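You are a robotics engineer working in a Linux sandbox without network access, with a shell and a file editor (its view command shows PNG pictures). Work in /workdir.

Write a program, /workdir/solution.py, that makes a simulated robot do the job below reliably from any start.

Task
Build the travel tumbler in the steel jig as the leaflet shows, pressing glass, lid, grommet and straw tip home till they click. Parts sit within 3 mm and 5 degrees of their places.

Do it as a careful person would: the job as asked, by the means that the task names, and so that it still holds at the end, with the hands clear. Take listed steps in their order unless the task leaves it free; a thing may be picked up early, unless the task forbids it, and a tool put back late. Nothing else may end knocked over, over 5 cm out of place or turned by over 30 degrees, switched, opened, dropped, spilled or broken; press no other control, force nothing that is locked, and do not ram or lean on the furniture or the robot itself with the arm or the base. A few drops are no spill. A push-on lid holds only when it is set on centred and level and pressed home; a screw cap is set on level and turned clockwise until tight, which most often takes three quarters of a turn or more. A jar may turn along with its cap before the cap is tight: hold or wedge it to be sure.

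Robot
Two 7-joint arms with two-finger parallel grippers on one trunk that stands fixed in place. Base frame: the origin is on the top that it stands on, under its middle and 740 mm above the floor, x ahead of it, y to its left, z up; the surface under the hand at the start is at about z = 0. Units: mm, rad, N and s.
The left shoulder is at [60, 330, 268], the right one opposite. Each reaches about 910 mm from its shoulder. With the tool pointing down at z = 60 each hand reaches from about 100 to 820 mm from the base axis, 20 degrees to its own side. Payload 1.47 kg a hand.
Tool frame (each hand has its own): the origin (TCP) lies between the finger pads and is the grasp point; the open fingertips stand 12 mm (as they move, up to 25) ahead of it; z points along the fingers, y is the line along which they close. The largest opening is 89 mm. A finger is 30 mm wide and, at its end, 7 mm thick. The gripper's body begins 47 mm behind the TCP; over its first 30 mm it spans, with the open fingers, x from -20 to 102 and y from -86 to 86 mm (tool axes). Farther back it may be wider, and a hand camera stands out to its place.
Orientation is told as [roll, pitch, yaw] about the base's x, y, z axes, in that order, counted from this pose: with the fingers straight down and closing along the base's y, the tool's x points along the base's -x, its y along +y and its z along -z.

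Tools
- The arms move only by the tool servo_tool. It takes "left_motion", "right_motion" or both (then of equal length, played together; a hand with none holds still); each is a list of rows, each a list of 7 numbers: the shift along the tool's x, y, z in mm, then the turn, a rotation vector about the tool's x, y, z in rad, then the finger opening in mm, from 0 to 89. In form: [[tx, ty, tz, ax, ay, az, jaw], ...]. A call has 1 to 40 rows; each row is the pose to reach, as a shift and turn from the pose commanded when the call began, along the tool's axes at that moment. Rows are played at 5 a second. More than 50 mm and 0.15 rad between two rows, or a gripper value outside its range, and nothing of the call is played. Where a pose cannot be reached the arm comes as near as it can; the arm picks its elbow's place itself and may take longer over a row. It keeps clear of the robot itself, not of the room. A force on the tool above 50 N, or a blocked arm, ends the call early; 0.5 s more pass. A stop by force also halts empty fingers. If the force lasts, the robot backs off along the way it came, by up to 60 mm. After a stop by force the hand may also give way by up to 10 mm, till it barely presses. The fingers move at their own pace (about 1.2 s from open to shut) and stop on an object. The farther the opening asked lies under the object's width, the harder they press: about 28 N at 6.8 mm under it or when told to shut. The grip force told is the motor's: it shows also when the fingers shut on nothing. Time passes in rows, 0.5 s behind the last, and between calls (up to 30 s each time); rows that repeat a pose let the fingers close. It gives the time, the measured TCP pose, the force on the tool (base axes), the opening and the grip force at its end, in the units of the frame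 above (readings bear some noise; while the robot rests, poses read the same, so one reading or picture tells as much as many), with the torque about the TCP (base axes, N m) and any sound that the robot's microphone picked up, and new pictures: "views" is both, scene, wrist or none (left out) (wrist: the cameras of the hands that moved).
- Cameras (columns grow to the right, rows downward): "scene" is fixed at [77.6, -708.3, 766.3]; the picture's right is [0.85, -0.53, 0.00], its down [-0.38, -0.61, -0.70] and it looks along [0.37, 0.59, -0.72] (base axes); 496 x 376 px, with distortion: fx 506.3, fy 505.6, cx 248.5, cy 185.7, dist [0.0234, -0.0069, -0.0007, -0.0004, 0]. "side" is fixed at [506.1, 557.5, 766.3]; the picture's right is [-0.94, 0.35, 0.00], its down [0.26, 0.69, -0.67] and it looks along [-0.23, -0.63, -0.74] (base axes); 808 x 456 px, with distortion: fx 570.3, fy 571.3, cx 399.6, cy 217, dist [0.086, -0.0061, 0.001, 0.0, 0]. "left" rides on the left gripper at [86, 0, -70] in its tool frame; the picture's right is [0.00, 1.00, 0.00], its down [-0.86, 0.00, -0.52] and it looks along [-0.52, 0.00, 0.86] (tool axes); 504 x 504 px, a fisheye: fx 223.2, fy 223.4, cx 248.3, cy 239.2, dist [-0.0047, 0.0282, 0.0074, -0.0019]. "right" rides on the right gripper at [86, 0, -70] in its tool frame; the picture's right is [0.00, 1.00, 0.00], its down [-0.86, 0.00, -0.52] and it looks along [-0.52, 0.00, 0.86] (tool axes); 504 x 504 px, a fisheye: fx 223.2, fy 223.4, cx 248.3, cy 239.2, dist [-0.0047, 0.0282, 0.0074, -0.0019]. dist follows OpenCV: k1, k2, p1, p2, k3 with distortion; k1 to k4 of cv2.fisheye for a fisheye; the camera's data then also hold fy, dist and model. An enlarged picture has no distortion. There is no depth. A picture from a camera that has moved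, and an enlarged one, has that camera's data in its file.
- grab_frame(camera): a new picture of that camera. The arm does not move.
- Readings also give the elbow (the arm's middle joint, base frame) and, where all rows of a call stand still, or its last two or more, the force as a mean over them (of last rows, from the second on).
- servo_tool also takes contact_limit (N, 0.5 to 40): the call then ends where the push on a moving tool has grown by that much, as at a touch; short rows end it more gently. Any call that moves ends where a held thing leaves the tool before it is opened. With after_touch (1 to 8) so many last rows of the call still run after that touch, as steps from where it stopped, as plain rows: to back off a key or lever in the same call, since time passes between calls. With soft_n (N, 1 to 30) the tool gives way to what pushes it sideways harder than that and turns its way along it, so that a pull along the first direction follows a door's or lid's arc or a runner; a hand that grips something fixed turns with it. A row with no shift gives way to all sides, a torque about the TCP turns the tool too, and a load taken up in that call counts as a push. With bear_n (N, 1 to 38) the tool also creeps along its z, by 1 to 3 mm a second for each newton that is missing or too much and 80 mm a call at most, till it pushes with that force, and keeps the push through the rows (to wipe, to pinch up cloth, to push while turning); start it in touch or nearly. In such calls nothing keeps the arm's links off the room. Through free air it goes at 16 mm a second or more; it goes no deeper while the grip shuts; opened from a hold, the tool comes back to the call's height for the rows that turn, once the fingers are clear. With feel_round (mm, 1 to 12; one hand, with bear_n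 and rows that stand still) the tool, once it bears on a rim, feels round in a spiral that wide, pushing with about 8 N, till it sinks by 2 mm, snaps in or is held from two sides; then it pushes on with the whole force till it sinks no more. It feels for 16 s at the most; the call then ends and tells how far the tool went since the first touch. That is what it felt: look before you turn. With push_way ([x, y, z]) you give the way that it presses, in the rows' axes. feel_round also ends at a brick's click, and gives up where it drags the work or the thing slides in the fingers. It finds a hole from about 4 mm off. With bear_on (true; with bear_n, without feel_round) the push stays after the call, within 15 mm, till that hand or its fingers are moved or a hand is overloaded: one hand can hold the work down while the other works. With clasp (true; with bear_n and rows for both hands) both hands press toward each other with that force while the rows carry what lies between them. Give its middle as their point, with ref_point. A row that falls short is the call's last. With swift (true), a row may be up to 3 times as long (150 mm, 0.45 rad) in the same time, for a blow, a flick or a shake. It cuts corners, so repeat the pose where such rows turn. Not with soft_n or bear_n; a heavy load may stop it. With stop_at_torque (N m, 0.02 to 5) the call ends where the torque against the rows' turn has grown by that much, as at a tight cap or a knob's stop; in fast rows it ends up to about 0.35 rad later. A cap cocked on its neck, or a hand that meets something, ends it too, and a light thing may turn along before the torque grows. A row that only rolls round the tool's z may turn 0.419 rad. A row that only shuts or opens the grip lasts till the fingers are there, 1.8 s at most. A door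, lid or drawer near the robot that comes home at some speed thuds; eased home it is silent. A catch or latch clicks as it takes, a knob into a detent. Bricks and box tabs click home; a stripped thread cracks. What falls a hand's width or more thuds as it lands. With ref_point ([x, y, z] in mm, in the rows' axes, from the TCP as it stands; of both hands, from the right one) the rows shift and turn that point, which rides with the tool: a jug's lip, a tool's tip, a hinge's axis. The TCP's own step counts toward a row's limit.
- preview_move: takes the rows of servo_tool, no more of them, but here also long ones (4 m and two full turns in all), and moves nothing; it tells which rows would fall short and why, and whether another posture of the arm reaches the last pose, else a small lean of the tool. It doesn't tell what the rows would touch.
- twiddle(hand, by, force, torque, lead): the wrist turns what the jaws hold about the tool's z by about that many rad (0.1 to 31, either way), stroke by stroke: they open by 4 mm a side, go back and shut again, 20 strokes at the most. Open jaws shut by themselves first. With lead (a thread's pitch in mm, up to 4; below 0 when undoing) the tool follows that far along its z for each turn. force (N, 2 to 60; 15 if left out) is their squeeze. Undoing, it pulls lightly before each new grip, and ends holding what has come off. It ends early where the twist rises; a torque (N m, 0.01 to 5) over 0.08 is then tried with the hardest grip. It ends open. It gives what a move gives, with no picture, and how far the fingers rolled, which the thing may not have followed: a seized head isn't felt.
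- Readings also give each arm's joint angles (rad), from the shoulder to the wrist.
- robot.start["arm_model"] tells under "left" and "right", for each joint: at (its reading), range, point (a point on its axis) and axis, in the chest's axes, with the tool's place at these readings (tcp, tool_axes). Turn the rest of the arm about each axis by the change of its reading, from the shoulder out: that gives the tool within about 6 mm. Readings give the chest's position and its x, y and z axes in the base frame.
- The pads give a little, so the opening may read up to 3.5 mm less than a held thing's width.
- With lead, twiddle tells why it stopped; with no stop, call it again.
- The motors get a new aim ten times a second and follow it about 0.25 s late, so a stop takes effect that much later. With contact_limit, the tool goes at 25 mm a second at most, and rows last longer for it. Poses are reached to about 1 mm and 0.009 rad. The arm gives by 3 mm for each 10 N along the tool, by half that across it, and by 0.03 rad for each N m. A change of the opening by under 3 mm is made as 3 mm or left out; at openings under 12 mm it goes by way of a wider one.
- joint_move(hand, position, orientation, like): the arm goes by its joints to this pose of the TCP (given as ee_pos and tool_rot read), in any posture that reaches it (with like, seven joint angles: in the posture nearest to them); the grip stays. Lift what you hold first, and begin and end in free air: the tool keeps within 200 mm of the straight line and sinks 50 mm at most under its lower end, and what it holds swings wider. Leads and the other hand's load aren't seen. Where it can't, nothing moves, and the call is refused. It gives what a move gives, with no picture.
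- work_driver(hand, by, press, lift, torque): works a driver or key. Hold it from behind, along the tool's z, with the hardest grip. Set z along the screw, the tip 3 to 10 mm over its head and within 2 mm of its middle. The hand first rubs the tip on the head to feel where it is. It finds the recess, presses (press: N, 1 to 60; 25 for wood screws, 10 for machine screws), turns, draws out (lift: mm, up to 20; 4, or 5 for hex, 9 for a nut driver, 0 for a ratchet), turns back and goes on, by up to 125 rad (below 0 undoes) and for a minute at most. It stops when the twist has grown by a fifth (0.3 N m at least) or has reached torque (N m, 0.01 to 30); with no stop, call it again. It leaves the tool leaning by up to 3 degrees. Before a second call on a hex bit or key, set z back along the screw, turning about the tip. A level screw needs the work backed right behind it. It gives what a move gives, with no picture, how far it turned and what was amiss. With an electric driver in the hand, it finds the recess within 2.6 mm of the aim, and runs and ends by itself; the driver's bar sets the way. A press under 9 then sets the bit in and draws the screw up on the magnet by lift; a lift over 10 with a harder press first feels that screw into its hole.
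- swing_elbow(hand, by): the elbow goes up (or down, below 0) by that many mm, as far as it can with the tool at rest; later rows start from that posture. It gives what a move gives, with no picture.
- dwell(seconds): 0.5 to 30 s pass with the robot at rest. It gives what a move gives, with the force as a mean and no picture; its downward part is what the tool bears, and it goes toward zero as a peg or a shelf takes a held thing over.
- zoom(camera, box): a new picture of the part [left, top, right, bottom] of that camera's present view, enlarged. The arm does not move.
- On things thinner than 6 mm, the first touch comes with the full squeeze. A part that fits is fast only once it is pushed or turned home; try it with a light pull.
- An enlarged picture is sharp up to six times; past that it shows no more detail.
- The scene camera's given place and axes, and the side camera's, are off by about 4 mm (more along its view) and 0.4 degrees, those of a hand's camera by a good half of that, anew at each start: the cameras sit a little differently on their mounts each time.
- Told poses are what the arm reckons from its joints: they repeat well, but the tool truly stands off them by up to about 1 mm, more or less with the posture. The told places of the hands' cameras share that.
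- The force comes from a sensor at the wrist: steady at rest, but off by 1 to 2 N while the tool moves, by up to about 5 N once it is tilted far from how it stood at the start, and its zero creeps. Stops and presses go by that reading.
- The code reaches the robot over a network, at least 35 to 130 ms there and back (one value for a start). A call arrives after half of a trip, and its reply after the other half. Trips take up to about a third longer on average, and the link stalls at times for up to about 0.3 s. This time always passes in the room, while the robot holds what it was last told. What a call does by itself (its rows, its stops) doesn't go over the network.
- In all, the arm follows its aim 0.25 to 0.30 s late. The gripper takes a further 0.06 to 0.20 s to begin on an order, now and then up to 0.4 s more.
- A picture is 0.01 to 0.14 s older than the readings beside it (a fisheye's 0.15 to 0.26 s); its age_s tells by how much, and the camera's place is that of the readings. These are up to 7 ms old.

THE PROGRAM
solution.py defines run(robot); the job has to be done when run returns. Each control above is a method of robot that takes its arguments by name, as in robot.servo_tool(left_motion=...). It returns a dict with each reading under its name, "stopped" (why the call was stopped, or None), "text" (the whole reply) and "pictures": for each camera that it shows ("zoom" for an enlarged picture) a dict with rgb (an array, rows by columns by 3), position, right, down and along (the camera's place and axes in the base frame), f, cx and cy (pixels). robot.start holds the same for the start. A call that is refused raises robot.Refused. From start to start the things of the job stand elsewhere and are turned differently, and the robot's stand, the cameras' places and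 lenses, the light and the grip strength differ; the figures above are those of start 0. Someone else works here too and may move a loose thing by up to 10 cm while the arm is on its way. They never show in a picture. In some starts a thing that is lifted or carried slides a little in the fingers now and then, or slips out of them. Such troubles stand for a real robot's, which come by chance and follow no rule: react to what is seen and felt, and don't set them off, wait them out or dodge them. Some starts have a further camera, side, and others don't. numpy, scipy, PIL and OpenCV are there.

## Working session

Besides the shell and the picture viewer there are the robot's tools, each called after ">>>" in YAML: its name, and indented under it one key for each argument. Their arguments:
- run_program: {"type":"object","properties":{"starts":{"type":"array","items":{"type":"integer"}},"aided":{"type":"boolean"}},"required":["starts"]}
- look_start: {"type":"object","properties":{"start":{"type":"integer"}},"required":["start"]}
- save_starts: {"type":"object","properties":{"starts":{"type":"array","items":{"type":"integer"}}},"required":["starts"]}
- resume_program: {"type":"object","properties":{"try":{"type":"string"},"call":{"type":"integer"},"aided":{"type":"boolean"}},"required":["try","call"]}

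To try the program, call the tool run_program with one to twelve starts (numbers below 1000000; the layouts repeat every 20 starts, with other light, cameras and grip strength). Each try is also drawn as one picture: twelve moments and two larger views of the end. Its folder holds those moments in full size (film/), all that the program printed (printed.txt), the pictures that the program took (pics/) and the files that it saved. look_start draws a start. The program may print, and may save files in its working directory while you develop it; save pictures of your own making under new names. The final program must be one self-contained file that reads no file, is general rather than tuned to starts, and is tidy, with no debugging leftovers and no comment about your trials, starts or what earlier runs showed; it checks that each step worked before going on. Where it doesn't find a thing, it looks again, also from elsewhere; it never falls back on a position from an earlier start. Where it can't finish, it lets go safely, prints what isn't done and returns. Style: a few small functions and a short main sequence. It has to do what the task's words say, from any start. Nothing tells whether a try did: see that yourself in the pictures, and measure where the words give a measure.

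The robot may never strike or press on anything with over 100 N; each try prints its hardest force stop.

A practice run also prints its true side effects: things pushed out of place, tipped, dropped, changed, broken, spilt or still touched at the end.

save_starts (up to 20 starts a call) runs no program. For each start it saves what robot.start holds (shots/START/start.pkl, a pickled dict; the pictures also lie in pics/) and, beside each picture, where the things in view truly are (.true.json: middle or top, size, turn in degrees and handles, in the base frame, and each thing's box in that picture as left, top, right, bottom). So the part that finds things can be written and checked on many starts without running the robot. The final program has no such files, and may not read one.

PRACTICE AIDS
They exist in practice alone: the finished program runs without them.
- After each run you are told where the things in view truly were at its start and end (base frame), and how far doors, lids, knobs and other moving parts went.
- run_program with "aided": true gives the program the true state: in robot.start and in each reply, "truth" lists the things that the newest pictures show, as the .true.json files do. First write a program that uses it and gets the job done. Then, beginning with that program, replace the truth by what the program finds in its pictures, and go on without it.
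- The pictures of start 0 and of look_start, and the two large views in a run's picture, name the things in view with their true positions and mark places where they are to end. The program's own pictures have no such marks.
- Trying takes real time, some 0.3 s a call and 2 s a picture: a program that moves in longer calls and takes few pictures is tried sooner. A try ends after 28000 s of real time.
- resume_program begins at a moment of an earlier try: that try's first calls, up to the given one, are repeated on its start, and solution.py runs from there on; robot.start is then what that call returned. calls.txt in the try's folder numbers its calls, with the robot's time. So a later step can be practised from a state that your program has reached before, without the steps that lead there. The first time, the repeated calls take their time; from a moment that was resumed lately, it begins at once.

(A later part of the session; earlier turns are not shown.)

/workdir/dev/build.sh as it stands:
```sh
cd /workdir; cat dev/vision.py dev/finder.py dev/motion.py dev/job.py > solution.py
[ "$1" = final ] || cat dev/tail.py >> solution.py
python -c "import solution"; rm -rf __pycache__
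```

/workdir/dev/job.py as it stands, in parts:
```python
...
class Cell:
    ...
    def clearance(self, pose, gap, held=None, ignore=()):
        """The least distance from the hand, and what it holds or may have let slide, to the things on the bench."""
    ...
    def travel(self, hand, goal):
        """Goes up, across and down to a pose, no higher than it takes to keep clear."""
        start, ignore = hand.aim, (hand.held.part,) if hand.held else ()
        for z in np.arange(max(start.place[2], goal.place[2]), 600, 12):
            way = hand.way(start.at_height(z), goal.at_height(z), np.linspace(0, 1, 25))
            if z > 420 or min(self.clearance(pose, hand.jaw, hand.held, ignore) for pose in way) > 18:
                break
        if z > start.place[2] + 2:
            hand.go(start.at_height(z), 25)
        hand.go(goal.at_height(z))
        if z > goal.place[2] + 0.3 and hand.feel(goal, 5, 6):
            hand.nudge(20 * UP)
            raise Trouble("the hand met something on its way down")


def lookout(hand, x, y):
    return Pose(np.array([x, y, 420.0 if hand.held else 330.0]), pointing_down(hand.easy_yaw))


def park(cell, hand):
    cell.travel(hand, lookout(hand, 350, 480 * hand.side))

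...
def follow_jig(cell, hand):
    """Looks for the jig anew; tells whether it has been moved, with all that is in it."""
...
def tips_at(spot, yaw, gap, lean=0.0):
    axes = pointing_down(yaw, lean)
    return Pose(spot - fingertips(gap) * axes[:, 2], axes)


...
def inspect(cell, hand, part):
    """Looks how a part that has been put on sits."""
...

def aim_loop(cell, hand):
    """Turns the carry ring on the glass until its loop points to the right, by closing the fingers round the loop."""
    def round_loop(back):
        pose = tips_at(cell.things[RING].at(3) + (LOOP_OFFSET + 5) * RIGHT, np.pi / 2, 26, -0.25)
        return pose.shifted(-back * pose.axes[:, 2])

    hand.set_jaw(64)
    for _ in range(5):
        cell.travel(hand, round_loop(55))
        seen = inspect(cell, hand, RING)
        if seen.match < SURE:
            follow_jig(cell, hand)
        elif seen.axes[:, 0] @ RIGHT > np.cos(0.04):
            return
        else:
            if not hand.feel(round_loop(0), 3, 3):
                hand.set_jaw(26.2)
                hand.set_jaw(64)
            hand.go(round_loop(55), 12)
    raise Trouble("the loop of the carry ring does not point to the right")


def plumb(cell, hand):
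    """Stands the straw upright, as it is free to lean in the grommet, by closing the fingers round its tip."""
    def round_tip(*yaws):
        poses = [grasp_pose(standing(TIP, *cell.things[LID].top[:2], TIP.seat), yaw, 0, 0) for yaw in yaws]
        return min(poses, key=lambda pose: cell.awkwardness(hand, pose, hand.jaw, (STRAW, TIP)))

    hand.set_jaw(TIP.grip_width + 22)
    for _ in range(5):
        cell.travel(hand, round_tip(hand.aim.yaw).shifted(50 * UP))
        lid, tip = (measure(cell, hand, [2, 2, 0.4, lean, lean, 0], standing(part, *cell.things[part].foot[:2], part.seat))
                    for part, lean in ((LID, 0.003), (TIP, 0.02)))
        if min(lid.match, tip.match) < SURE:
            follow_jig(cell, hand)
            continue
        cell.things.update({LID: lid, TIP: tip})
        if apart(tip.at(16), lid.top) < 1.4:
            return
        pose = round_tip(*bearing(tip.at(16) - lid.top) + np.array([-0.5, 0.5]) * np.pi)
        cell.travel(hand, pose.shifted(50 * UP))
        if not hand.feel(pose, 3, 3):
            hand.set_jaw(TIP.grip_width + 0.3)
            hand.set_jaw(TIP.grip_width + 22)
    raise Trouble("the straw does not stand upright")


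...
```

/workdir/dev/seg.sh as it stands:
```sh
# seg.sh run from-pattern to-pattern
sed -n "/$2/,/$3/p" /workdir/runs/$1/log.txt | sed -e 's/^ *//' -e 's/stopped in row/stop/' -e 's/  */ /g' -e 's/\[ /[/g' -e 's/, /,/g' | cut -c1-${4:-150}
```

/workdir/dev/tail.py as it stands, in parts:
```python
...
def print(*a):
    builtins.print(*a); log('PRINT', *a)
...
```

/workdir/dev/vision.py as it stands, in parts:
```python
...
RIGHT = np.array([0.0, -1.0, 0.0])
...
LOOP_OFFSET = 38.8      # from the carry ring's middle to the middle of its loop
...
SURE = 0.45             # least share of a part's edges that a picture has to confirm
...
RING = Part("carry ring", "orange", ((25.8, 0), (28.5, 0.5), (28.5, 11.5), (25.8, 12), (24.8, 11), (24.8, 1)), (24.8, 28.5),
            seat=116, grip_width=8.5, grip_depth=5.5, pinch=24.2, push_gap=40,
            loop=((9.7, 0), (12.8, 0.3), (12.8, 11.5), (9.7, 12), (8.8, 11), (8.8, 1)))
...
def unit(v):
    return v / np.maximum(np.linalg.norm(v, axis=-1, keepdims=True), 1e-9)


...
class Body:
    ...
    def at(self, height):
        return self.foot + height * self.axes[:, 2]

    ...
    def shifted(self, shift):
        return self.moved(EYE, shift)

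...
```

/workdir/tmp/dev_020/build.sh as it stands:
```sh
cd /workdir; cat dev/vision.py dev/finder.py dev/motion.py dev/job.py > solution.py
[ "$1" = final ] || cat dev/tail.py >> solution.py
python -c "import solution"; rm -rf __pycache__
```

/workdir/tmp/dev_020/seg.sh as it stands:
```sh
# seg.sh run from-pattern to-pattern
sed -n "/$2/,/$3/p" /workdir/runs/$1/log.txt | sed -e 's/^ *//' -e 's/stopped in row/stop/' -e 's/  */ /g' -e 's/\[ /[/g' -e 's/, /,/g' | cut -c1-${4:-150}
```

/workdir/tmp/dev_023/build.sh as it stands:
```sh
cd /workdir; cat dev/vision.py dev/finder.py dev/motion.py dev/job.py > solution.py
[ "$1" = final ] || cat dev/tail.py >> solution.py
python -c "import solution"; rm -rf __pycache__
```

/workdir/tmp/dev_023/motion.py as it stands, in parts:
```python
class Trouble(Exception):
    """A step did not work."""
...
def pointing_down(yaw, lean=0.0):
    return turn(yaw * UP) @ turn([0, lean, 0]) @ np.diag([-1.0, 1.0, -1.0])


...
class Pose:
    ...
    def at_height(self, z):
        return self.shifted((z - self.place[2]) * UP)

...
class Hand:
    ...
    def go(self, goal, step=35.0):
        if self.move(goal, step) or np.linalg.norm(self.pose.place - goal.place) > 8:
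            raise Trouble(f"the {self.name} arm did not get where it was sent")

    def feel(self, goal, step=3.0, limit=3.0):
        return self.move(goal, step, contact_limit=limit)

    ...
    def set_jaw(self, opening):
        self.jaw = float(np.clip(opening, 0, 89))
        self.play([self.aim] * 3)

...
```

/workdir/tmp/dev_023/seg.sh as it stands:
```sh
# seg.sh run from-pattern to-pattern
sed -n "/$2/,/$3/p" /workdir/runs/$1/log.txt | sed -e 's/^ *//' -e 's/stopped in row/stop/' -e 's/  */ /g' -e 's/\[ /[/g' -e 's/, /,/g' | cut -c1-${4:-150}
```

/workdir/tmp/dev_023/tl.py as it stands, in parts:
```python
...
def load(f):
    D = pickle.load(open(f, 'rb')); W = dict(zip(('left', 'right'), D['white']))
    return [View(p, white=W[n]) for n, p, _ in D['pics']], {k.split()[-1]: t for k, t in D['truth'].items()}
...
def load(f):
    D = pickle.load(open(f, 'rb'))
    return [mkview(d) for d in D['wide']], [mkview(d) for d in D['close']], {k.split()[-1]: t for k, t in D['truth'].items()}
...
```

```bash
cd /workdir && python - <<'EOF'
import pickle, numpy as np
np.set_printoptions(precision=1, suppress=True)
s=pickle.load(open('shots/0/start.pkl','rb'))
m=s['arm_model']['left']
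print(m.keys() if isinstance(m,dict) else type(m))
print(m)
EOF
```

```text
dict_keys(['at', 'range', 'point', 'axis', 'slides', 'tcp', 'tool_axes'])
{'at': [0.60615, 0.20071, 0.13282, 1.55823, -0.02653, 1.3844, -2.39948], 'range': [[-3.05433, 3.05433], [-2.02458, 2.05949], [-3.05433, 3.05433], [-0.05236, 3.15905], [-3.05433, 3.05433], [-1.65806, 3.10669], [-3.05433, 3.05433]], 'point': [[60.0, 330.0, 0.0], [60.0, 330.0, 0.0], [108.0, 296.7, 287.2], [145.9, 262.0, 276.8], [406.2, 26.6, 289.5], [406.2, 26.6, 289.5], [462.3, -24.8, 192.5]], 'axis': [[0.0, 0.0, -1.0], [0.5697, 0.8219, 0.0], [-0.1638, 0.1135, -0.9799], [0.6713, 0.7407, -0.0264], [-0.7249, 0.6635, 0.1852], [0.6752, 0.7377, -0.0004], [0.0001, 0.0004, 1.0]], 'slides': [False, False, False, False, False, False, False], 'tcp': [462.2, -24.9, 42.7], 'tool_axes': [[-1.0, -0.0009, 0.0001], [-0.0009, 1.0, -0.0004], [-0.0001, -0.0004, -1.0]]}
```

```bash
cd /workdir && python - <<'EOF'
p='dev/job.py'; s=open(p).read()
s=s.replace('''def lookout(hand, x, y):
    return Pose(np.array([x, y, 420.0 if hand.held else 330.0]), pointing_down(hand.easy_yaw))
''','''def lookout(hand, x, y):
    """A pose high above a place, or as near to it as the arm reaches."""
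    z, reach = (420, 530) if hand.held else (330, 590)
    way = np.array([x, y, 0]) - hand.shoulder * [1, 1, 0]
    return Pose(hand.shoulder + unit(way) * min(np.linalg.norm(way), reach), pointing_down(hand.easy_yaw)).at_height(z)
''')
s=s.replace('''        for z in np.arange(max(start.place[2], goal.place[2]), 600, 12):
            way = hand.way(start.at_height(z), goal.at_height(z), np.linspace(0, 1, 25))
            if z > 420 or min(self.clearance(pose, hand.jaw, hand.held, ignore) for pose in way) > 18:
                break
        if z > start.place[2] + 2:
            hand.go(start.at_height(z), 25)
        hand.go(goal.at_height(z))
''','''        for z in np.arange(max(start.place[2], min(goal.place[2], 280)), 600, 12):
            over = goal.at_height(max(z, goal.place[2]))
            way = hand.way(start.at_height(z), over, np.linspace(0, 1, 25))
            if z > 420 or min(self.clearance(pose, hand.jaw, hand.held, ignore) for pose in way) > 18:
                break
        if z > start.place[2] + 2:
            hand.go(start.at_height(z), 25)
        hand.go(over)
''')
a=s.index("def aim_loop"); b=s.index("def plumb")
s=s[:a]+'''def aim_loop(cell, hand):
    """Turns the carry ring on the glass until its loop points to the right, by closing the fingers round the loop."""
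    def round_loop(back):
        pose = tips_at(cell.things[RING].at(3) + (LOOP_OFFSET + 5) * RIGHT, np.pi / 2, 26, -0.25)
        return pose.shifted(-back * pose.axes[:, 2])

    hand.set_jaw(64)
    for _ in range(5):
        above = Pose(round_loop(135).place, pointing_down(np.pi / 2))
        cell.travel(hand, above)
        hand.go(round_loop(55), 12)
        seen = inspect(cell, hand, RING)
        aimed = seen.axes[:, 0] @ RIGHT > np.cos(0.045)
        if seen.match > SURE and not aimed and not hand.feel(round_loop(0), 3, 3):
            hand.set_jaw(26.2)
            hand.set_jaw(64)
        hand.go(above, 12)
        if seen.match < SURE:
            follow_jig(cell, hand)
        elif aimed:
            return
    raise Trouble("the loop of the carry ring does not point to the right")


'''+s[b:]
open(p,'w').write(s)
EOF
sh dev/build.sh; grep -n "def follow_jig" -A14 dev/job.py | head -5
```

```text
134:def follow_jig(cell, hand):
135-    """Looks for the jig anew; tells whether it has been moved, with all that is in it."""
136-    before = cell.things[JIG].foot
137-    for aside in 0, 70, -70:
138-        for jig in search(cell, hand, before + aside * RIGHT, [JIG]).values():
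```

>>> run_program:
  starts: [41,43,44,45,46,47,48,49,52,57,59,60]
  aided: true

```text
start 41: the program ran to its end; ended at 591 s after 311 calls; force stops 0; side effects: none; picture: runs/025_start41/film.png
truly, at the start (base frame, mm): steel jig middle [200.0, 73.0, 11.0], turned 96.0 degrees; silicone boot middle [232.0, 242.0, 19.0], turned 91.0 degrees; cork band middle [342.0, 244.0, 26.0], turned 91.0 degrees; carry ring middle [230.0, 335.0, 11.0], turned 151.0 degrees; long steel straw middle [349.0, -251.0, 103.0], turned 91.0 degrees; slim tumbler glass middle [340.0, 338.0, 70.0], turned 91.0 degrees; tumbler lid middle [348.0, -159.0, 19.0], turned 91.0 degrees; straw grommet middle [238.0, -160.0, 15.0], turned 91.0 degrees; straw tip middle [239.0, -252.0, 21.0], turned 91.0 degrees; tumbler leaflet middle [563.0, 52.0, 133.0], turned -91.0 degrees; red lid tray middle [294.0, -207.0, 15.0], turned -89.0 degrees; tea towel middle [440.0, -499.0, 23.0], its own corners [[573.0, -412.0, 22.0], [556.0, -496.0, 1.0], [343.0, -536.0, 1.0], [464.0, -472.0, 45.0]], 24% lying open; red body tray middle [286.0, 290.0, 7.0], turned -89.0 degrees
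truly, at the end (base frame, mm): steel jig middle [200.0, 73.0, 11.0], turned 96.0 degrees; silicone boot middle [200.0, 74.0, 26.0], turned 133.0 degrees; cork band middle [200.0, 74.0, 95.0], turned 92.0 degrees; carry ring middle [200.0, 63.0, 122.0], turned -89.0 degrees; long steel straw middle [200.0, 73.0, 118.0], turned 89.0 degrees; slim tumbler glass middle [200.0, 74.0, 81.0], turned 101.0 degrees; tumbler lid middle [200.0, 74.0, 151.0], turned 99.0 degrees; straw grommet middle [200.0, 74.0, 164.0], turned 84.0 degrees; straw tip middle [200.0, 74.0, 220.0], turned 91.0 degrees; tea towel middle [440.0, -499.0, 23.0], its own corners [[573.0, -412.0, 22.0], [556.0, -496.0, 1.0], [343.0, -536.0, 1.0], [464.0, -472.0, 45.0]], 24% lying open; red body tray middle [286.0, 290.0, 7.0], turned -89.0 degrees; red lid tray middle [294.0, -207.0, 15.0], turned -89.0 degrees
Trying again: the fingers missed the carry ring
The tumbler is built.

start 43: the program ran to its end; ended at 452 s after 254 calls; force stops 0; side effects: none; picture: runs/025_start43/film.png
truly, at the start (base frame, mm): steel jig middle [226.0, 146.0, 11.0], turned 136.0 degrees; silicone boot middle [232.0, 347.0, 19.0], turned 93.0 degrees; cork band middle [342.0, 352.0, 26.0], turned 93.0 degrees; carry ring middle [228.0, 439.0, 11.0], turned 153.0 degrees; long steel straw middle [357.0, -187.0, 103.0], turned 91.0 degrees; slim tumbler glass middle [337.0, 446.0, 70.0], turned 93.0 degrees; tumbler lid middle [356.0, -95.0, 19.0], turned 91.0 degrees; straw grommet middle [246.0, -96.0, 15.0], turned 91.0 degrees; straw tip middle [247.0, -188.0, 21.0], turned 91.0 degrees; tumbler leaflet middle [548.0, 171.0, 133.0], turned -95.0 degrees; red lid tray middle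 [302.0, -142.0, 15.0], turned -89.0 degrees; red body tray middle [285.0, 396.0, 7.0], turned -87.0 degrees; tea towel middle [440.0, -399.0, 23.0], its own corners [[573.0, -312.0, 22.0], [556.0, -396.0, 1.0], [343.0, -436.0, 1.0], [463.0, -372.0, 45.0]], 24% lying open
truly, at the end (base frame, mm): steel jig middle [226.0, 146.0, 11.0], turned 136.0 degrees; silicone boot middle [226.0, 145.0, 26.0], turned 119.0 degrees; cork band middle [226.0, 145.0, 95.0], turned 101.0 degrees; carry ring middle [175.0, 191.0, 19.0], turned -145.0 degrees; long steel straw middle [357.0, -187.0, 103.0], turned 91.0 degrees; slim tumbler glass middle [226.0, 145.0, 81.0], turned 97.0 degrees; tumbler lid middle [356.0, -95.0, 19.0], turned 91.0 degrees; straw grommet middle [246.0, -96.0, 15.0], turned 91.0 degrees; straw tip middle [247.0, -188.0, 21.0], turned 91.0 degrees; tea towel middle [440.0, -399.0, 23.0], its own corners [[573.0, -312.0, 22.0], [556.0, -396.0, 1.0], [343.0, -436.0, 1.0], [463.0, -372.0, 45.0]], 24% lying open; red body tray middle [285.0, 396.0, 7.0], turned -87.0 degrees; tumbler leaflet middle [548.0, 171.0, 133.0], turned -95.0 degrees
Trying again: the carry ring slipped out of the fingers
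Trying again: the carry ring slipped out of the fingers
Trying again: the hand met something on its way down
Trying again: the hand met something on its way down
Trying again: the hand met something on its way down
Trying again: the hand met something on its way down
Stopped: the carry ring could not be put in its place. Not done: carry ring, lid, grommet, straw, straw tip.

start 44: the program ran to its end; ended at 562 s after 292 calls; force stops 0; side effects: none; picture: runs/025_start44/film.png
truly, at the start (base frame, mm): steel jig middle [286.0, -123.0, 11.0], turned -170.0 degrees; silicone boot middle [288.0, 133.0, 19.0], turned 84.0 degrees; cork band middle [397.0, 122.0, 26.0], turned 84.0 degrees; carry ring middle [297.0, 225.0, 11.0], turned 144.0 degrees; long steel straw middle [406.0, -378.0, 103.0], turned 91.0 degrees; slim tumbler glass middle [407.0, 215.0, 70.0], turned 84.0 degrees; tumbler lid middle [405.0, -286.0, 19.0], turned 91.0 degrees; straw grommet middle [295.0, -288.0, 15.0], turned 91.0 degrees; straw tip middle [296.0, -380.0, 21.0], turned 91.0 degrees; red lid tray middle [351.0, -334.0, 15.0], turned -89.0 degrees; tumbler leaflet middle [605.0, -32.0, 133.0], turned -88.0 degrees; tea towel middle [490.0, -599.0, 23.0], its own corners [[623.0, -512.0, 22.0], [606.0, -596.0, 1.0], [393.0, -636.0, 1.0], [513.0, -572.0, 45.0]], 24% lying open; red body tray middle [347.0, 174.0, 7.0], turned -96.0 degrees
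truly, at the end (base frame, mm): steel jig middle [286.0, -123.0, 11.0], turned -170.0 degrees; silicone boot middle [286.0, -123.0, 26.0], turned 85.0 degrees; cork band middle [286.0, -122.0, 95.0], turned 84.0 degrees; carry ring middle [286.0, -133.0, 122.0], turned -90.0 degrees; long steel straw middle [286.0, -123.0, 118.0], turned 89.0 degrees; slim tumbler glass middle [286.0, -123.0, 81.0], turned 81.0 degrees; tumbler lid middle [286.0, -123.0, 151.0], turned 90.0 degrees; straw grommet middle [286.0, -123.0, 164.0], turned 126.0 degrees; straw tip middle [286.0, -123.0, 220.0], turned 91.0 degrees; red lid tray middle [351.0, -334.0, 15.0], turned -89.0 degrees; tea towel middle [490.0, -599.0, 23.0], its own corners [[623.0, -512.0, 22.0], [606.0, -596.0, 1.0], [393.0, -636.0, 1.0], [513.0, -572.0, 45.0]], 24% lying open; red body tray middle [347.0, 174.0, 7.0], turned -96.0 degrees
The tumbler is built.

start 45: the program ran to its end; ended at 532 s after 287 calls; force stops 0; side effects: none; picture: runs/025_start45/film.png
truly, at the start (base frame, mm): steel jig middle [362.0, 47.0, 11.0], turned -152.0 degrees; silicone boot middle [290.0, 215.0, 19.0], turned 85.0 degrees; cork band middle [400.0, 206.0, 26.0], turned 85.0 degrees; carry ring middle [298.0, 307.0, 11.0], turned 145.0 degrees; long steel straw middle [391.0, -257.0, 103.0], turned 87.0 degrees; slim tumbler glass middle [407.0, 300.0, 70.0], turned 85.0 degrees; tumbler lid middle [395.0, -165.0, 19.0], turned 87.0 degrees; straw grommet middle [285.0, -160.0, 15.0], turned 87.0 degrees; straw tip middle [281.0, -252.0, 21.0], turned 87.0 degrees; tumbler leaflet middle [592.0, 63.0, 133.0], turned -90.0 degrees; red lid tray middle [338.0, -210.0, 15.0], turned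 -93.0 degrees; red body tray middle [349.0, 257.0, 7.0], turned -95.0 degrees; tea towel middle [490.0, -499.0, 23.0], its own corners [[623.0, -412.0, 22.0], [606.0, -496.0, 1.0], [393.0, -536.0, 1.0], [514.0, -472.0, 45.0]], 24% lying open
truly, at the end (base frame, mm): steel jig middle [362.0, 47.0, 11.0], turned -152.0 degrees; silicone boot middle [362.0, 47.0, 26.0], turned 73.0 degrees; cork band middle [362.0, 47.0, 95.0], turned 81.0 degrees; carry ring middle [362.0, 36.0, 122.0], turned -90.0 degrees; long steel straw middle [361.0, 46.0, 118.0], turned 89.0 degrees; slim tumbler glass middle [362.0, 47.0, 81.0], turned 74.0 degrees; tumbler lid middle [362.0, 47.0, 151.0], turned 77.0 degrees; straw grommet middle [362.0, 47.0, 164.0], turned 87.0 degrees; straw tip middle [362.0, 47.0, 219.0], turned 88.0 degrees; tea towel middle [490.0, -499.0, 23.0], its own corners [[623.0, -412.0, 22.0], [606.0, -496.0, 1.0], [393.0, -536.0, 1.0], [514.0, -472.0, 45.0]], 24% lying open; red body tray middle [349.0, 257.0, 7.0], turned -95.0 degrees; red lid tray middle [338.0, -210.0, 15.0], turned -93.0 degrees
Trying again: the boot is not where it was
The tumbler is built.

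start 46: the program ran to its end; ended at 509 s after 268 calls; force stops 0; side effects: none; picture: runs/025_start46/film.png
truly, at the start (base frame, mm): steel jig middle [293.0, 4.0, 11.0], turned -14.0 degrees; silicone boot middle [278.0, 231.0, 19.0], turned 91.0 degrees; cork band middle [388.0, 233.0, 26.0], turned 91.0 degrees; carry ring middle [277.0, 324.0, 11.0], turned 151.0 degrees; long steel straw middle [398.0, -266.0, 103.0], turned 94.0 degrees; slim tumbler glass middle [387.0, 327.0, 70.0], turned 91.0 degrees; tumbler lid middle [392.0, -174.0, 19.0], turned 94.0 degrees; straw grommet middle [282.0, -181.0, 15.0], turned 94.0 degrees; straw tip middle [288.0, -273.0, 21.0], turned 94.0 degrees; red lid tray middle [340.0, -224.0, 15.0], turned -86.0 degrees; tea towel middle [490.0, -499.0, 23.0], its own corners [[623.0, -412.0, 22.0], [606.0, -496.0, 1.0], [393.0, -536.0, 1.0], [514.0, -472.0, 45.0]], 24% lying open; tumbler leaflet middle [587.0, -4.0, 133.0], turned -92.0 degrees; red body tray middle [332.0, 279.0, 7.0], turned -89.0 degrees
truly, at the end (base frame, mm): steel jig middle [293.0, 4.0, 11.0], turned -14.0 degrees; silicone boot middle [294.0, 5.0, 26.0], turned 95.0 degrees; cork band middle [294.0, 5.0, 95.0], turned 92.0 degrees; carry ring middle [295.0, -6.0, 122.0], turned -89.0 degrees; long steel straw middle [294.0, 5.0, 118.0], turned 102.0 degrees; slim tumbler glass middle [294.0, 5.0, 81.0], turned 91.0 degrees; tumbler lid middle [294.0, 5.0, 151.0], turned 98.0 degrees; straw grommet middle [294.0, 5.0, 164.0], turned 92.0 degrees; straw tip middle [294.0, 5.0, 220.0], turned 92.0 degrees; tea towel middle [490.0, -499.0, 23.0], its own corners [[623.0, -412.0, 22.0], [606.0, -496.0, 1.0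], [393.0, -536.0, 1.0], [514.0, -472.0, 45.0]], 24% lying open; red body tray middle [332.0, 279.0, 7.0], turned -89.0 degrees; red lid tray middle [340.0, -224.0, 15.0], turned -86.0 degrees
The tumbler is built.

start 47: the program ran to its end; ended at 565 s after 294 calls; force stops 0; side effects: none; picture: runs/025_start47/film.png
truly, at the start (base frame, mm): steel jig middle [243.0, 47.0, 11.0], turned -21.0 degrees; silicone boot middle [232.0, 219.0, 19.0], turned 84.0 degrees; cork band middle [341.0, 207.0, 26.0], turned 84.0 degrees; carry ring middle [242.0, 311.0, 11.0], turned 144.0 degrees; long steel straw middle [347.0, -241.0, 103.0], turned 90.0 degrees; slim tumbler glass middle [351.0, 300.0, 70.0], turned 84.0 degrees; tumbler lid middle [348.0, -149.0, 19.0], turned 90.0 degrees; straw grommet middle [238.0, -148.0, 15.0], turned 90.0 degrees; straw tip middle [237.0, -240.0, 21.0], turned 90.0 degrees; tumbler leaflet middle [550.0, 54.0, 133.0], turned -89.0 degrees; red lid tray middle [293.0, -195.0, 15.0], turned -90.0 degrees; red body tray middle [291.0, 259.0, 7.0], turned -96.0 degrees; tea towel middle [440.0, -499.0, 23.0], its own corners [[573.0, -412.0, 22.0], [556.0, -496.0, 1.0], [343.0, -536.0, 1.0], [464.0, -472.0, 45.0]], 24% lying open
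truly, at the end (base frame, mm): steel jig middle [243.0, 47.0, 11.0], turned -21.0 degrees; silicone boot middle [244.0, 47.0, 26.0], turned 67.0 degrees; cork band middle [244.0, 47.0, 95.0], turned 52.0 degrees; carry ring middle [244.0, 36.0, 122.0], turned -90.0 degrees; long steel straw middle [244.0, 46.0, 118.0], turned 85.0 degrees; slim tumbler glass middle [244.0, 47.0, 81.0], turned 83.0 degrees; tumbler lid middle [244.0, 47.0, 151.0], turned 90.0 degrees; straw grommet middle [244.0, 47.0, 164.0], turned 90.0 degrees; straw tip middle [244.0, 47.0, 219.0], turned 90.0 degrees; tea towel middle [440.0, -499.0, 23.0], its own corners [[573.0, -412.0, 22.0], [556.0, -496.0, 1.0], [343.0, -536.0, 1.0], [464.0, -472.0, 45.0]], 24% lying open; red body tray middle [291.0, 259.0, 7.0], turned -96.0 degrees; red lid tray middle [293.0, -195.0, 15.0], turned -90.0 degrees
Trying again: the cork band is not where it was
The tumbler is built.

start 48: the program ran to its end; ended at 552 s after 296 calls; force stops 0; side effects: none; picture: runs/025_start48/film.png
truly, at the start (base frame, mm): steel jig middle [310.0, -114.0, 11.0], turned -161.0 degrees; silicone boot middle [272.0, 130.0, 19.0], turned 80.0 degrees; cork band middle [381.0, 111.0, 26.0], turned 80.0 degrees; carry ring middle [288.0, 221.0, 11.0], turned 140.0 degrees; long steel straw middle [404.0, -357.0, 103.0], turned 99.0 degrees; slim tumbler glass middle [397.0, 204.0, 70.0], turned 80.0 degrees; tumbler lid middle [390.0, -266.0, 19.0], turned 99.0 degrees; straw grommet middle [281.0, -283.0, 15.0], turned 99.0 degrees; straw tip middle [296.0, -374.0, 21.0], turned 99.0 degrees; tumbler leaflet middle [612.0, -76.0, 133.0], turned -89.0 degrees; red body tray middle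 [334.0, 167.0, 7.0], turned -100.0 degrees; tea towel middle [490.0, -599.0, 23.0], its own corners [[623.0, -512.0, 22.0], [606.0, -596.0, 1.0], [393.0, -636.0, 1.0], [514.0, -572.0, 45.0]], 24% lying open; red lid tray middle [343.0, -321.0, 15.0], turned -81.0 degrees
truly, at the end (base frame, mm): steel jig middle [310.0, -114.0, 11.0], turned -161.0 degrees; silicone boot middle [311.0, -114.0, 26.0], turned 83.0 degrees; cork band middle [311.0, -114.0, 95.0], turned 80.0 degrees; carry ring middle [310.0, -125.0, 122.0], turned -92.0 degrees; long steel straw middle [311.0, -115.0, 118.0], turned 102.0 degrees; slim tumbler glass middle [311.0, -114.0, 81.0], turned 80.0 degrees; tumbler lid middle [311.0, -114.0, 151.0], turned 99.0 degrees; straw grommet middle [311.0, -114.0, 164.0], turned 72.0 degrees; straw tip middle [311.0, -114.0, 219.0], turned 96.0 degrees; tea towel middle [490.0, -599.0, 23.0], its own corners [[623.0, -512.0, 22.0], [606.0, -596.0, 1.0], [393.0, -636.0, 1.0], [514.0, -572.0, 45.0]], 24% lying open; red lid tray middle [343.0, -321.0, 15.0], turned -81.0 degrees
The tumbler is built.

start 49: the program ran to its end; ended at 496 s after 263 calls; force stops 0; side effects: none; picture: runs/025_start49/film.png
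truly, at the start (base frame, mm): steel jig middle [295.0, -93.0, 11.0], turned 87.0 degrees; silicone boot middle [248.0, 142.0, 19.0], turned 89.0 degrees; cork band middle [358.0, 139.0, 26.0], turned 89.0 degrees; carry ring middle [250.0, 234.0, 11.0], turned 149.0 degrees; long steel straw middle [357.0, -375.0, 103.0], turned 96.0 degrees; slim tumbler glass middle [360.0, 233.0, 70.0], turned 89.0 degrees; tumbler lid middle [348.0, -284.0, 19.0], turned 96.0 degrees; straw grommet middle [238.0, -295.0, 15.0], turned 96.0 degrees; straw tip middle [247.0, -386.0, 21.0], turned 96.0 degrees; red lid tray middle [298.0, -336.0, 15.0], turned -84.0 degrees; tumbler leaflet middle [545.0, -111.0, 133.0], turned -88.0 degrees; tea towel middle [440.0, -599.0, 23.0], its own corners [[573.0, -512.0, 22.0], [556.0, -596.0, 1.0], [343.0, -636.0, 1.0], [463.0, -572.0, 45.0]], 24% lying open; red body tray middle [304.0, 187.0, 7.0], turned -91.0 degrees
truly, at the end (base frame, mm): steel jig middle [295.0, -93.0, 11.0], turned 87.0 degrees; silicone boot middle [295.0, -93.0, 26.0], turned 94.0 degrees; cork band middle [295.0, -93.0, 95.0], turned 90.0 degrees; carry ring middle [295.0, -104.0, 122.0], turned -90.0 degrees; long steel straw middle [295.0, -93.0, 118.0], turned 96.0 degrees; slim tumbler glass middle [295.0, -93.0, 81.0], turned 90.0 degrees; tumbler lid middle [295.0, -93.0, 151.0], turned 96.0 degrees; straw grommet middle [295.0, -93.0, 164.0], turned 162.0 degrees; straw tip middle [295.0, -93.0, 220.0], turned 83.0 degrees; tea towel middle [440.0, -599.0, 23.0], its own corners [[573.0, -512.0, 22.0], [556.0, -596.0, 1.0], [343.0, -636.0, 1.0], [463.0, -572.0, 45.0]], 24% lying open; red lid tray middle [297.0, -336.0, 15.0], turned -84.0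 degrees; red body tray middle [304.0, 187.0, 7.0], turned -91.0 degrees
The tumbler is built.

start 52: the program ran to its end; ended at 668 s after 354 calls; force stops 0; side effects: none; picture: runs/025_start52/film.png
truly, at the start (base frame, mm): steel jig middle [401.0, -50.0, 11.0], turned -83.0 degrees; silicone boot middle [280.0, 167.0, 19.0], turned 89.0 degrees; cork band middle [390.0, 164.0, 26.0], turned 89.0 degrees; carry ring middle [282.0, 260.0, 11.0], turned 149.0 degrees; long steel straw middle [400.0, -314.0, 103.0], turned 95.0 degrees; slim tumbler glass middle [392.0, 258.0, 70.0], turned 89.0 degrees; tumbler lid middle [393.0, -222.0, 19.0], turned 95.0 degrees; straw grommet middle [283.0, -231.0, 15.0], turned 95.0 degrees; straw tip middle [290.0, -323.0, 21.0], turned 95.0 degrees; tumbler leaflet middle [600.0, -52.0, 133.0], turned -91.0 degrees; red lid tray middle [341.0, -274.0, 15.0], turned -85.0 degrees; tea towel middle [490.0, -549.0, 23.0], its own corners [[623.0, -462.0, 22.0], [606.0, -546.0, 1.0], [393.0, -586.0, 1.0], [514.0, -522.0, 45.0]], 24% lying open; red body tray middle [336.0, 213.0, 7.0], turned -91.0 degrees
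truly, at the end (base frame, mm): steel jig middle [401.0, -50.0, 11.0], turned -83.0 degrees; silicone boot middle [401.0, -49.0, 26.0], turned 92.0 degrees; cork band middle [402.0, -49.0, 95.0], turned 87.0 degrees; carry ring middle [401.0, -60.0, 122.0], turned -93.0 degrees; long steel straw middle [402.0, -50.0, 118.0], turned 104.0 degrees; slim tumbler glass middle [401.0, -49.0, 81.0], turned 80.0 degrees; tumbler lid middle [401.0, -49.0, 151.0], turned 79.0 degrees; straw grommet middle [401.0, -49.0, 164.0], turned 89.0 degrees; straw tip middle [401.0, -49.0, 219.0], turned 92.0 degrees; tea towel middle [490.0, -549.0, 23.0], its own corners [[623.0, -462.0, 22.0], [606.0, -546.0, 1.0], [393.0, -586.0, 1.0], [514.0, -522.0, 45.0]], 24% lying open; red lid tray middle [341.0, -274.0, 15.0], turned -85.0 degrees; red body tray middle [336.0, 213.0, 7.0], turned -91.0 degrees
Trying again: the carry ring slipped out of the fingers
Trying again: the fingers met something beside the carry ring
The tumbler is built.

start 57: the program ran to its end; ended at 526 s after 278 calls; force stops 0; side effects: none; picture: runs/025_start57/film.png
truly, at the start (base frame, mm): steel jig middle [398.0, -98.0, 11.0], turned 67.0 degrees; silicone boot middle [274.0, 171.0, 19.0], turned 78.0 degrees; cork band middle [382.0, 149.0, 26.0], turned 78.0 degrees; carry ring middle [293.0, 262.0, 11.0], turned 138.0 degrees; long steel straw middle [400.0, -373.0, 103.0], turned 86.0 degrees; slim tumbler glass middle [401.0, 241.0, 70.0], turned 78.0 degrees; tumbler lid middle [407.0, -281.0, 19.0], turned 86.0 degrees; straw grommet middle [297.0, -273.0, 15.0], turned 86.0 degrees; straw tip middle [290.0, -364.0, 21.0], turned 86.0 degrees; red lid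 tray middle [348.0, -324.0, 15.0], turned -94.0 degrees; tea towel middle [490.0, -599.0, 23.0], its own corners [[623.0, -512.0, 22.0], [606.0, -596.0, 1.0], [393.0, -636.0, 1.0], [514.0, -572.0, 45.0]], 24% lying open; tumbler leaflet middle [600.0, -101.0, 133.0], turned -95.0 degrees; red body tray middle [337.0, 206.0, 7.0], turned -102.0 degrees
truly, at the end (base frame, mm): steel jig middle [398.0, -97.0, 11.0], turned 67.0 degrees; silicone boot middle [398.0, -97.0, 26.0], turned 81.0 degrees; cork band middle [399.0, -97.0, 95.0], turned 79.0 degrees; carry ring middle [398.0, -108.0, 122.0], turned -90.0 degrees; long steel straw middle [398.0, -97.0, 118.0], turned 81.0 degrees; slim tumbler glass middle [398.0, -97.0, 81.0], turned 79.0 degrees; tumbler lid middle [398.0, -97.0, 151.0], turned 85.0 degrees; straw grommet middle [398.0, -97.0, 164.0], turned 88.0 degrees; straw tip middle [398.0, -97.0, 219.0], turned 86.0 degrees; tea towel middle [490.0, -599.0, 23.0], its own corners [[623.0, -512.0, 22.0], [606.0, -596.0, 1.0], [393.0, -636.0, 1.0], [514.0, -572.0, 45.0]], 24% lying open; red lid tray middle [348.0, -324.0, 15.0], turned -94.0 degrees; red body tray middle [337.0, 206.0, 7.0], turned -102.0 degrees
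The tumbler is built.

start 59: the program ran to its end; ended at 604 s after 314 calls; force stops 0; side effects: none; picture: runs/025_start59/film.png
truly, at the start (base frame, mm): steel jig middle [253.0, 57.0, 11.0], turned 97.0 degrees; silicone boot middle [271.0, 232.0, 19.0], turned 86.0 degrees; cork band middle [380.0, 225.0, 26.0], turned 86.0 degrees; carry ring middle [277.0, 325.0, 11.0], turned 146.0 degrees; long steel straw middle [406.0, -267.0, 103.0], turned 90.0 degrees; slim tumbler glass middle [387.0, 318.0, 70.0], turned 86.0 degrees; tumbler lid middle [405.0, -175.0, 19.0], turned 90.0 degrees; straw grommet middle [295.0, -175.0, 15.0], turned 90.0 degrees; straw tip middle [296.0, -267.0, 21.0], turned 90.0 degrees; tea towel middle [490.0, -499.0, 23.0], its own corners [[623.0, -412.0, 22.0], [606.0, -496.0, 1.0], [393.0, -536.0, 1.0], [513.0, -472.0, 45.0]], 24% lying open; tumbler leaflet middle [615.0, 127.0, 133.0], turned -90.0 degrees; red lid tray middle [351.0, -222.0, 15.0], turned -90.0 degrees; red body tray middle [329.0, 275.0, 7.0], turned -94.0 degrees
truly, at the end (base frame, mm): steel jig middle [253.0, 57.0, 11.0], turned 97.0 degrees; silicone boot middle [253.0, 58.0, 26.0], turned 84.0 degrees; cork band middle [254.0, 58.0, 95.0], turned 86.0 degrees; carry ring middle [253.0, 46.0, 122.0], turned -92.0 degrees; long steel straw middle [253.0, 57.0, 118.0], turned 91.0 degrees; slim tumbler glass middle [253.0, 58.0, 81.0], turned 86.0 degrees; tumbler lid middle [253.0, 58.0, 151.0], turned 90.0 degrees; straw grommet middle [253.0, 58.0, 164.0], turned 90.0 degrees; straw tip middle [253.0, 57.0, 219.0], turned 90.0 degrees; tea towel middle [490.0, -499.0, 23.0], its own corners [[623.0, -412.0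, 22.0], [606.0, -496.0, 1.0], [393.0, -536.0, 1.0], [513.0, -472.0, 45.0]], 24% lying open; red body tray middle [329.0, 275.0, 7.0], turned -94.0 degrees; red lid tray middle [351.0, -222.0, 15.0], turned -90.0 degrees
The tumbler is built.

start 60: the program ran to its end; ended at 521 s after 288 calls; force stops 0; side effects: none; picture: runs/025_start60/film.png
truly, at the start (base frame, mm): steel jig middle [343.0, -47.0, 11.0], turned 84.0 degrees; silicone boot middle [262.0, 152.0, 19.0], turned 71.0 degrees; cork band middle [366.0, 116.0, 26.0], turned 71.0 degrees; carry ring middle [292.0, 239.0, 11.0], turned 131.0 degrees; long steel straw middle [385.0, -354.0, 103.0], turned 88.0 degrees; slim tumbler glass middle [396.0, 205.0, 70.0], turned 71.0 degrees; tumbler lid middle [388.0, -262.0, 19.0], turned 88.0 degrees; straw grommet middle [278.0, -259.0, 15.0], turned 88.0 degrees; straw tip middle [275.0, -351.0, 21.0], turned 88.0 degrees; tumbler leaflet middle [590.0, -90.0, 133.0], turned -90.0 degrees; red lid tray middle [332.0, -308.0, 15.0], turned -92.0 degrees; tea towel middle [490.0, -599.0, 23.0], its own corners [[623.0, -512.0, 22.0], [606.0, -596.0, 1.0], [393.0, -636.0, 1.0], [513.0, -572.0, 45.0]], 24% lying open; red body tray middle [329.0, 178.0, 7.0], turned -109.0 degrees
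truly, at the end (base frame, mm): steel jig middle [343.0, -47.0, 11.0], turned 84.0 degrees; silicone boot middle [343.0, -47.0, 26.0], turned 71.0 degrees; cork band middle [343.0, -47.0, 95.0], turned 71.0 degrees; carry ring middle [343.0, -58.0, 122.0], turned -91.0 degrees; long steel straw middle [343.0, -46.0, 118.0], turned 88.0 degrees; slim tumbler glass middle [343.0, -47.0, 81.0], turned 71.0 degrees; tumbler lid middle [343.0, -47.0, 151.0], turned 88.0 degrees; straw grommet middle [343.0, -47.0, 164.0], turned 90.0 degrees; straw tip middle [343.0, -46.0, 219.0], turned 88.0 degrees; tea towel middle [490.0, -599.0, 23.0], its own corners [[623.0, -512.0, 22.0], [606.0, -596.0, 1.0], [393.0, -636.0, 1.0], [513.0, -572.0, 45.0]], 24% lying open; red lid tray middle [332.0, -308.0, 15.0], turned -92.0 degrees; red body tray middle [329.0, 178.0, 7.0], turned -109.0 degrees
The tumbler is built.
```

```bash
cd /workdir && sh dev/seg.sh 025_start43 '> install left carry ring' 'hand met' 165 | grep -v 'choose_grasp.*call\|> line_up\|> sight\|> search\|< search' | head -90
```

```text
> install left carry ring call 116
> pick left carry ring () call 116
. l 3 t235 [226.3,148.3,195.8] [-0.1 0.1 89.9] F [-0.2,0.2,0.2] gap 30.4 0.0 
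< choose_grasp (1.31,0,-1)
. l 9 t237 [259.0,423.2,196.0] [-0.1 -0.1 75. ] F [0.0,-0.3,0.3] gap 30.4 0.0 
. l 28 t244 [260.1,423.1,64.7] [-0.1 -0.1 75. ] F [-0.2,-0.1,-0.1] gap 30.4 0.0 
fit carry ring m0.80 mid [238. 435.1 11.2] moved [2. 5.1 0.2] tilt [-0. -0.] head 153 ERR [-0.3 1.3 0.2] T 0 153.0 #120 0.2s
fit carry ring m0.33 mid [236.9 437.9 7.2] moved [0.9 7.9 1.2] tilt [0.1 -0.1] head 152 ERR [-1.4 4.1 -3.8] T 0 153.0 #120 0.1s
. l 2 t245 [261.2,429.0,55.1] [-0.1 -0.1 75. ] F [-0.1,-0.2,0.1] gap 30.4 0.2 
. l 7 t247 [261.8,428.4,37.1] [0. -0.1 74.9] F [-0.2,-0.1,0.3] gap 30.4 0.2 
. l 3 t249 [261.8,428.4,37.1] [-0.1 -0.1 75. ] F [-0.2,-0.1,0.2] gap 7.6 28.1 
. l 6 t251 [261.4,428.7,67.5] [-0.1 -0.1 75. ] F [0.0,-0.1,-0.1] gap 0.0 21.5 
! pick Trouble the carry ring slipped out of the fingers
PRINT Trying again: the carry ring slipped out of the fingers
> recover left carry ring call 124
. l 3 t253 [261.5,428.8,67.4] [-0.1 -0.1 75. ] F [0.0,-0.1,-0.1] gap 30.8 0.1 
> locate left carry ring call 125
. l 10 t256 [261.5,428.1,279.8] [-0.1 -0.2 75. ] F [-0.3,-0.1,-0.1] gap 30.8 0.1 
. l 4 t257 [290.3,495.6,330.2] [0.1 0.1 90. ] F [-0.1,-0.2,0.1] gap 30.8 0.0 
. l 5 t259 [370.1,383.8,329.9] [0.1 0.1 89.9] F [-0.3,0.0,0.2] gap 30.8 0.0 
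likeliest carry ring [237.5 435.6 0. ] 1.03
> pick left carry ring () call 130
. l 3 t261 [370.1,383.7,329.8] [0.1 0.1 89.9] F [-0.1,0.2,0.1] gap 30.8 0.1 
< choose_grasp (1.31,0,-1)
. l 5 t263 [260.7,429.9,329.1] [0.1 0.1 75. ] F [0.0,-0.3,0.1] gap 30.8 0.2 
. l 28 t269 [261.4,429.8,191.7] [0.2 0.1 75. ] F [-0.1,0.0,0.1] gap 30.8 0.0 
. l 27 t275 [260.9,429.2,64.2] [0.1 0.1 75. ] F [-0.3,0.0,0.3] gap 30.8 0.2 
fit carry ring m0.80 mid [237.1 435.9 11.3] moved [-0.4 0.3 0.3] tilt [-0. -0.] head 152 ERR [-0.1 1.3 0.3] T 0 152.0 #135 0.2s
fit carry ring m0.33 mid [235.8 438.8 6.9] moved [-1.7 3.2 0.9] tilt [0.1 -0.1] head 152 ERR [-1.3 4.2 -4.1] T 0 152.0 #135 0.1s
. l 2 t276 [259.9,429.9,55.1] [0.1 0.1 75. ] F [-0.3,-0.1,0.4] gap 30.8 0.0 
. l 7 t278 [261.0,429.9,37.3] [0.1 0.1 75. ] F [-0.2,0.2,0.2] gap 30.8 0.1 
. l 3 t280 [261.0,429.8,37.2] [0.1 0.1 75. ] F [-0.3,0.2,0.1] gap 8.0 27.8 
. l 6 t282 [260.6,429.4,67.2] [0.1 0.1 75. ] F [-0.3,0.0,-0.3] gap 8.0 27.9 
> insert left call 139
. l 7 t284 [260.5,429.0,201.7] [0.2 0.1 75. ] F [0.1,0.1,-0.2] gap 8.0 27.7 
. l 17 t288 [203.1,197.0,201.5] [0.1 0.2 178.3] F [-0.5,0.1,0.0] gap 0.0 23.3 heard: thud | stop 15 (left hand): the held thing left the tool; the commanded pose is 
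! line_up Trouble the carry ring slipped out of the fingers
! insert Trouble the carry ring slipped out of the fingers
PRINT Trying again: the carry ring slipped out of the fingers
> recover left carry ring call 141
. l 3 t290 [203.2,197.1,201.5] [0. 0.2 178.3] F [-0.2,0.1,0.2] gap 30.8 0.2 
> follow_jig left call 142
. l 5 t291 [202.9,197.0,280.2] [0. 0.2 178.3] F [-0.2,0.0,-0.2] gap 30.8 0.1 
. l 13 t295 [290.2,212.3,329.6] [0.2 0. 90. ] F [-0.6,0.3,0.1] gap 30.8 0.1 
TILTED ring [175.0,191.0,19.0] 32 -145.0
. l 5 t296 [369.8,102.8,330.2] [0.2 0. 90. ] F [-0.4,0.4,0.0] gap 30.8 0.0 
TILTED ring [175.0,191.0,19.0] 32 -145.0
likeliest jig [226.4 146.7 0. ] 0.80
< follow_jig False
> locate left carry ring call 147
. l 7 t299 [289.9,263.0,329.4] [0.2 0.1 90.1] F [-0.2,0.1,0.2] gap 30.8 0.1 
TILTED ring [175.0,191.0,19.0] 32 -145.0
. l 5 t301 [370.6,152.4,329.8] [0.2 0. 90. ] F [-0.3,0.3,0.0] gap 30.8 0.1 
TILTED ring [175.0,191.0,19.0] 32 -145.0
likeliest carry ring [185.2 196. 0. ] 0.37
. l 11 t304 [289.5,471.0,330.4] [0.2 0. 90.1] F [0.0,0.1,0.1] gap 30.8 0.0 
TILTED ring [175.0,191.0,19.0] 32 -145.0
. l 5 t306 [370.5,359.4,330.4] [0.2 0. 90. ] F [-0.2,0.0,0.2] gap 30.8 0.0 
TILTED ring [175.0,191.0,19.0] 32 -145.0
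likeliest carry ring [205. 317. 0.] 0.15
. l 6 t308 [289.7,213.5,329.8] [0.2 0. 90.1] F [-0.3,0.1,0.4] gap 30.8 0.1 
TILTED ring [175.0,191.0,19.0] 32 -145.0
. l 5 t310 [370.7,102.0,329.7] [0.2 0. 90. ] F [-0.3,-0.2,0.2] gap 30.8 0.0 
TILTED ring [175.0,191.0,19.0] 32 -145.0
likeliest carry ring [187.4 195.7 0. ] 0.28
. l 9 t313 [289.5,341.7,329.8] [0.1 0.1 90.1] F [-0.3,0.0,0.2] gap 30.8 0.0 
TILTED ring [175.0,191.0,19.0] 32 -145.0
. l 5 t314 [370.4,230.6,330.5] [0.2 0. 90.1] F [-0.3,0.2,0.2] gap 30.8 0.1 
TILTED ring [175.0,191.0,19.0] 32 -145.0
likeliest carry ring [185.2 196.4 0. ] 0.55
> pick left carry ring () call 163
. l 3 t316 [370.4,231.2,330.5] [0.2 0. 90.1] F [-0.3,0.2,0.2] gap 30.8 0.0 
< choose_grasp (1.31,0,-1)
. l 6 t318 [208.4,190.2,330.2] [0.2 -0.3 74.9] F [-0.2,0.1,0.0] gap 30.8 0.1 
. l 28 t324 [208.5,190.7,192.4] [0. 0. 75.] F [-0.2,0.2,0.6] gap 30.8 0.0 
. l 27 t328 [208.9,190.1,140.6] [-0.1 0. 75. ] F [-0.5,0.5,1.7] gap 30.8 0.0 stop 13 (left hand)
. l 2 t329 [208.3,190.3,160.1] [0. 0. 75.] F [-0.4,0.2,0.2] gap 30.8 0.1 
! pick Trouble the hand met something on its way down
```

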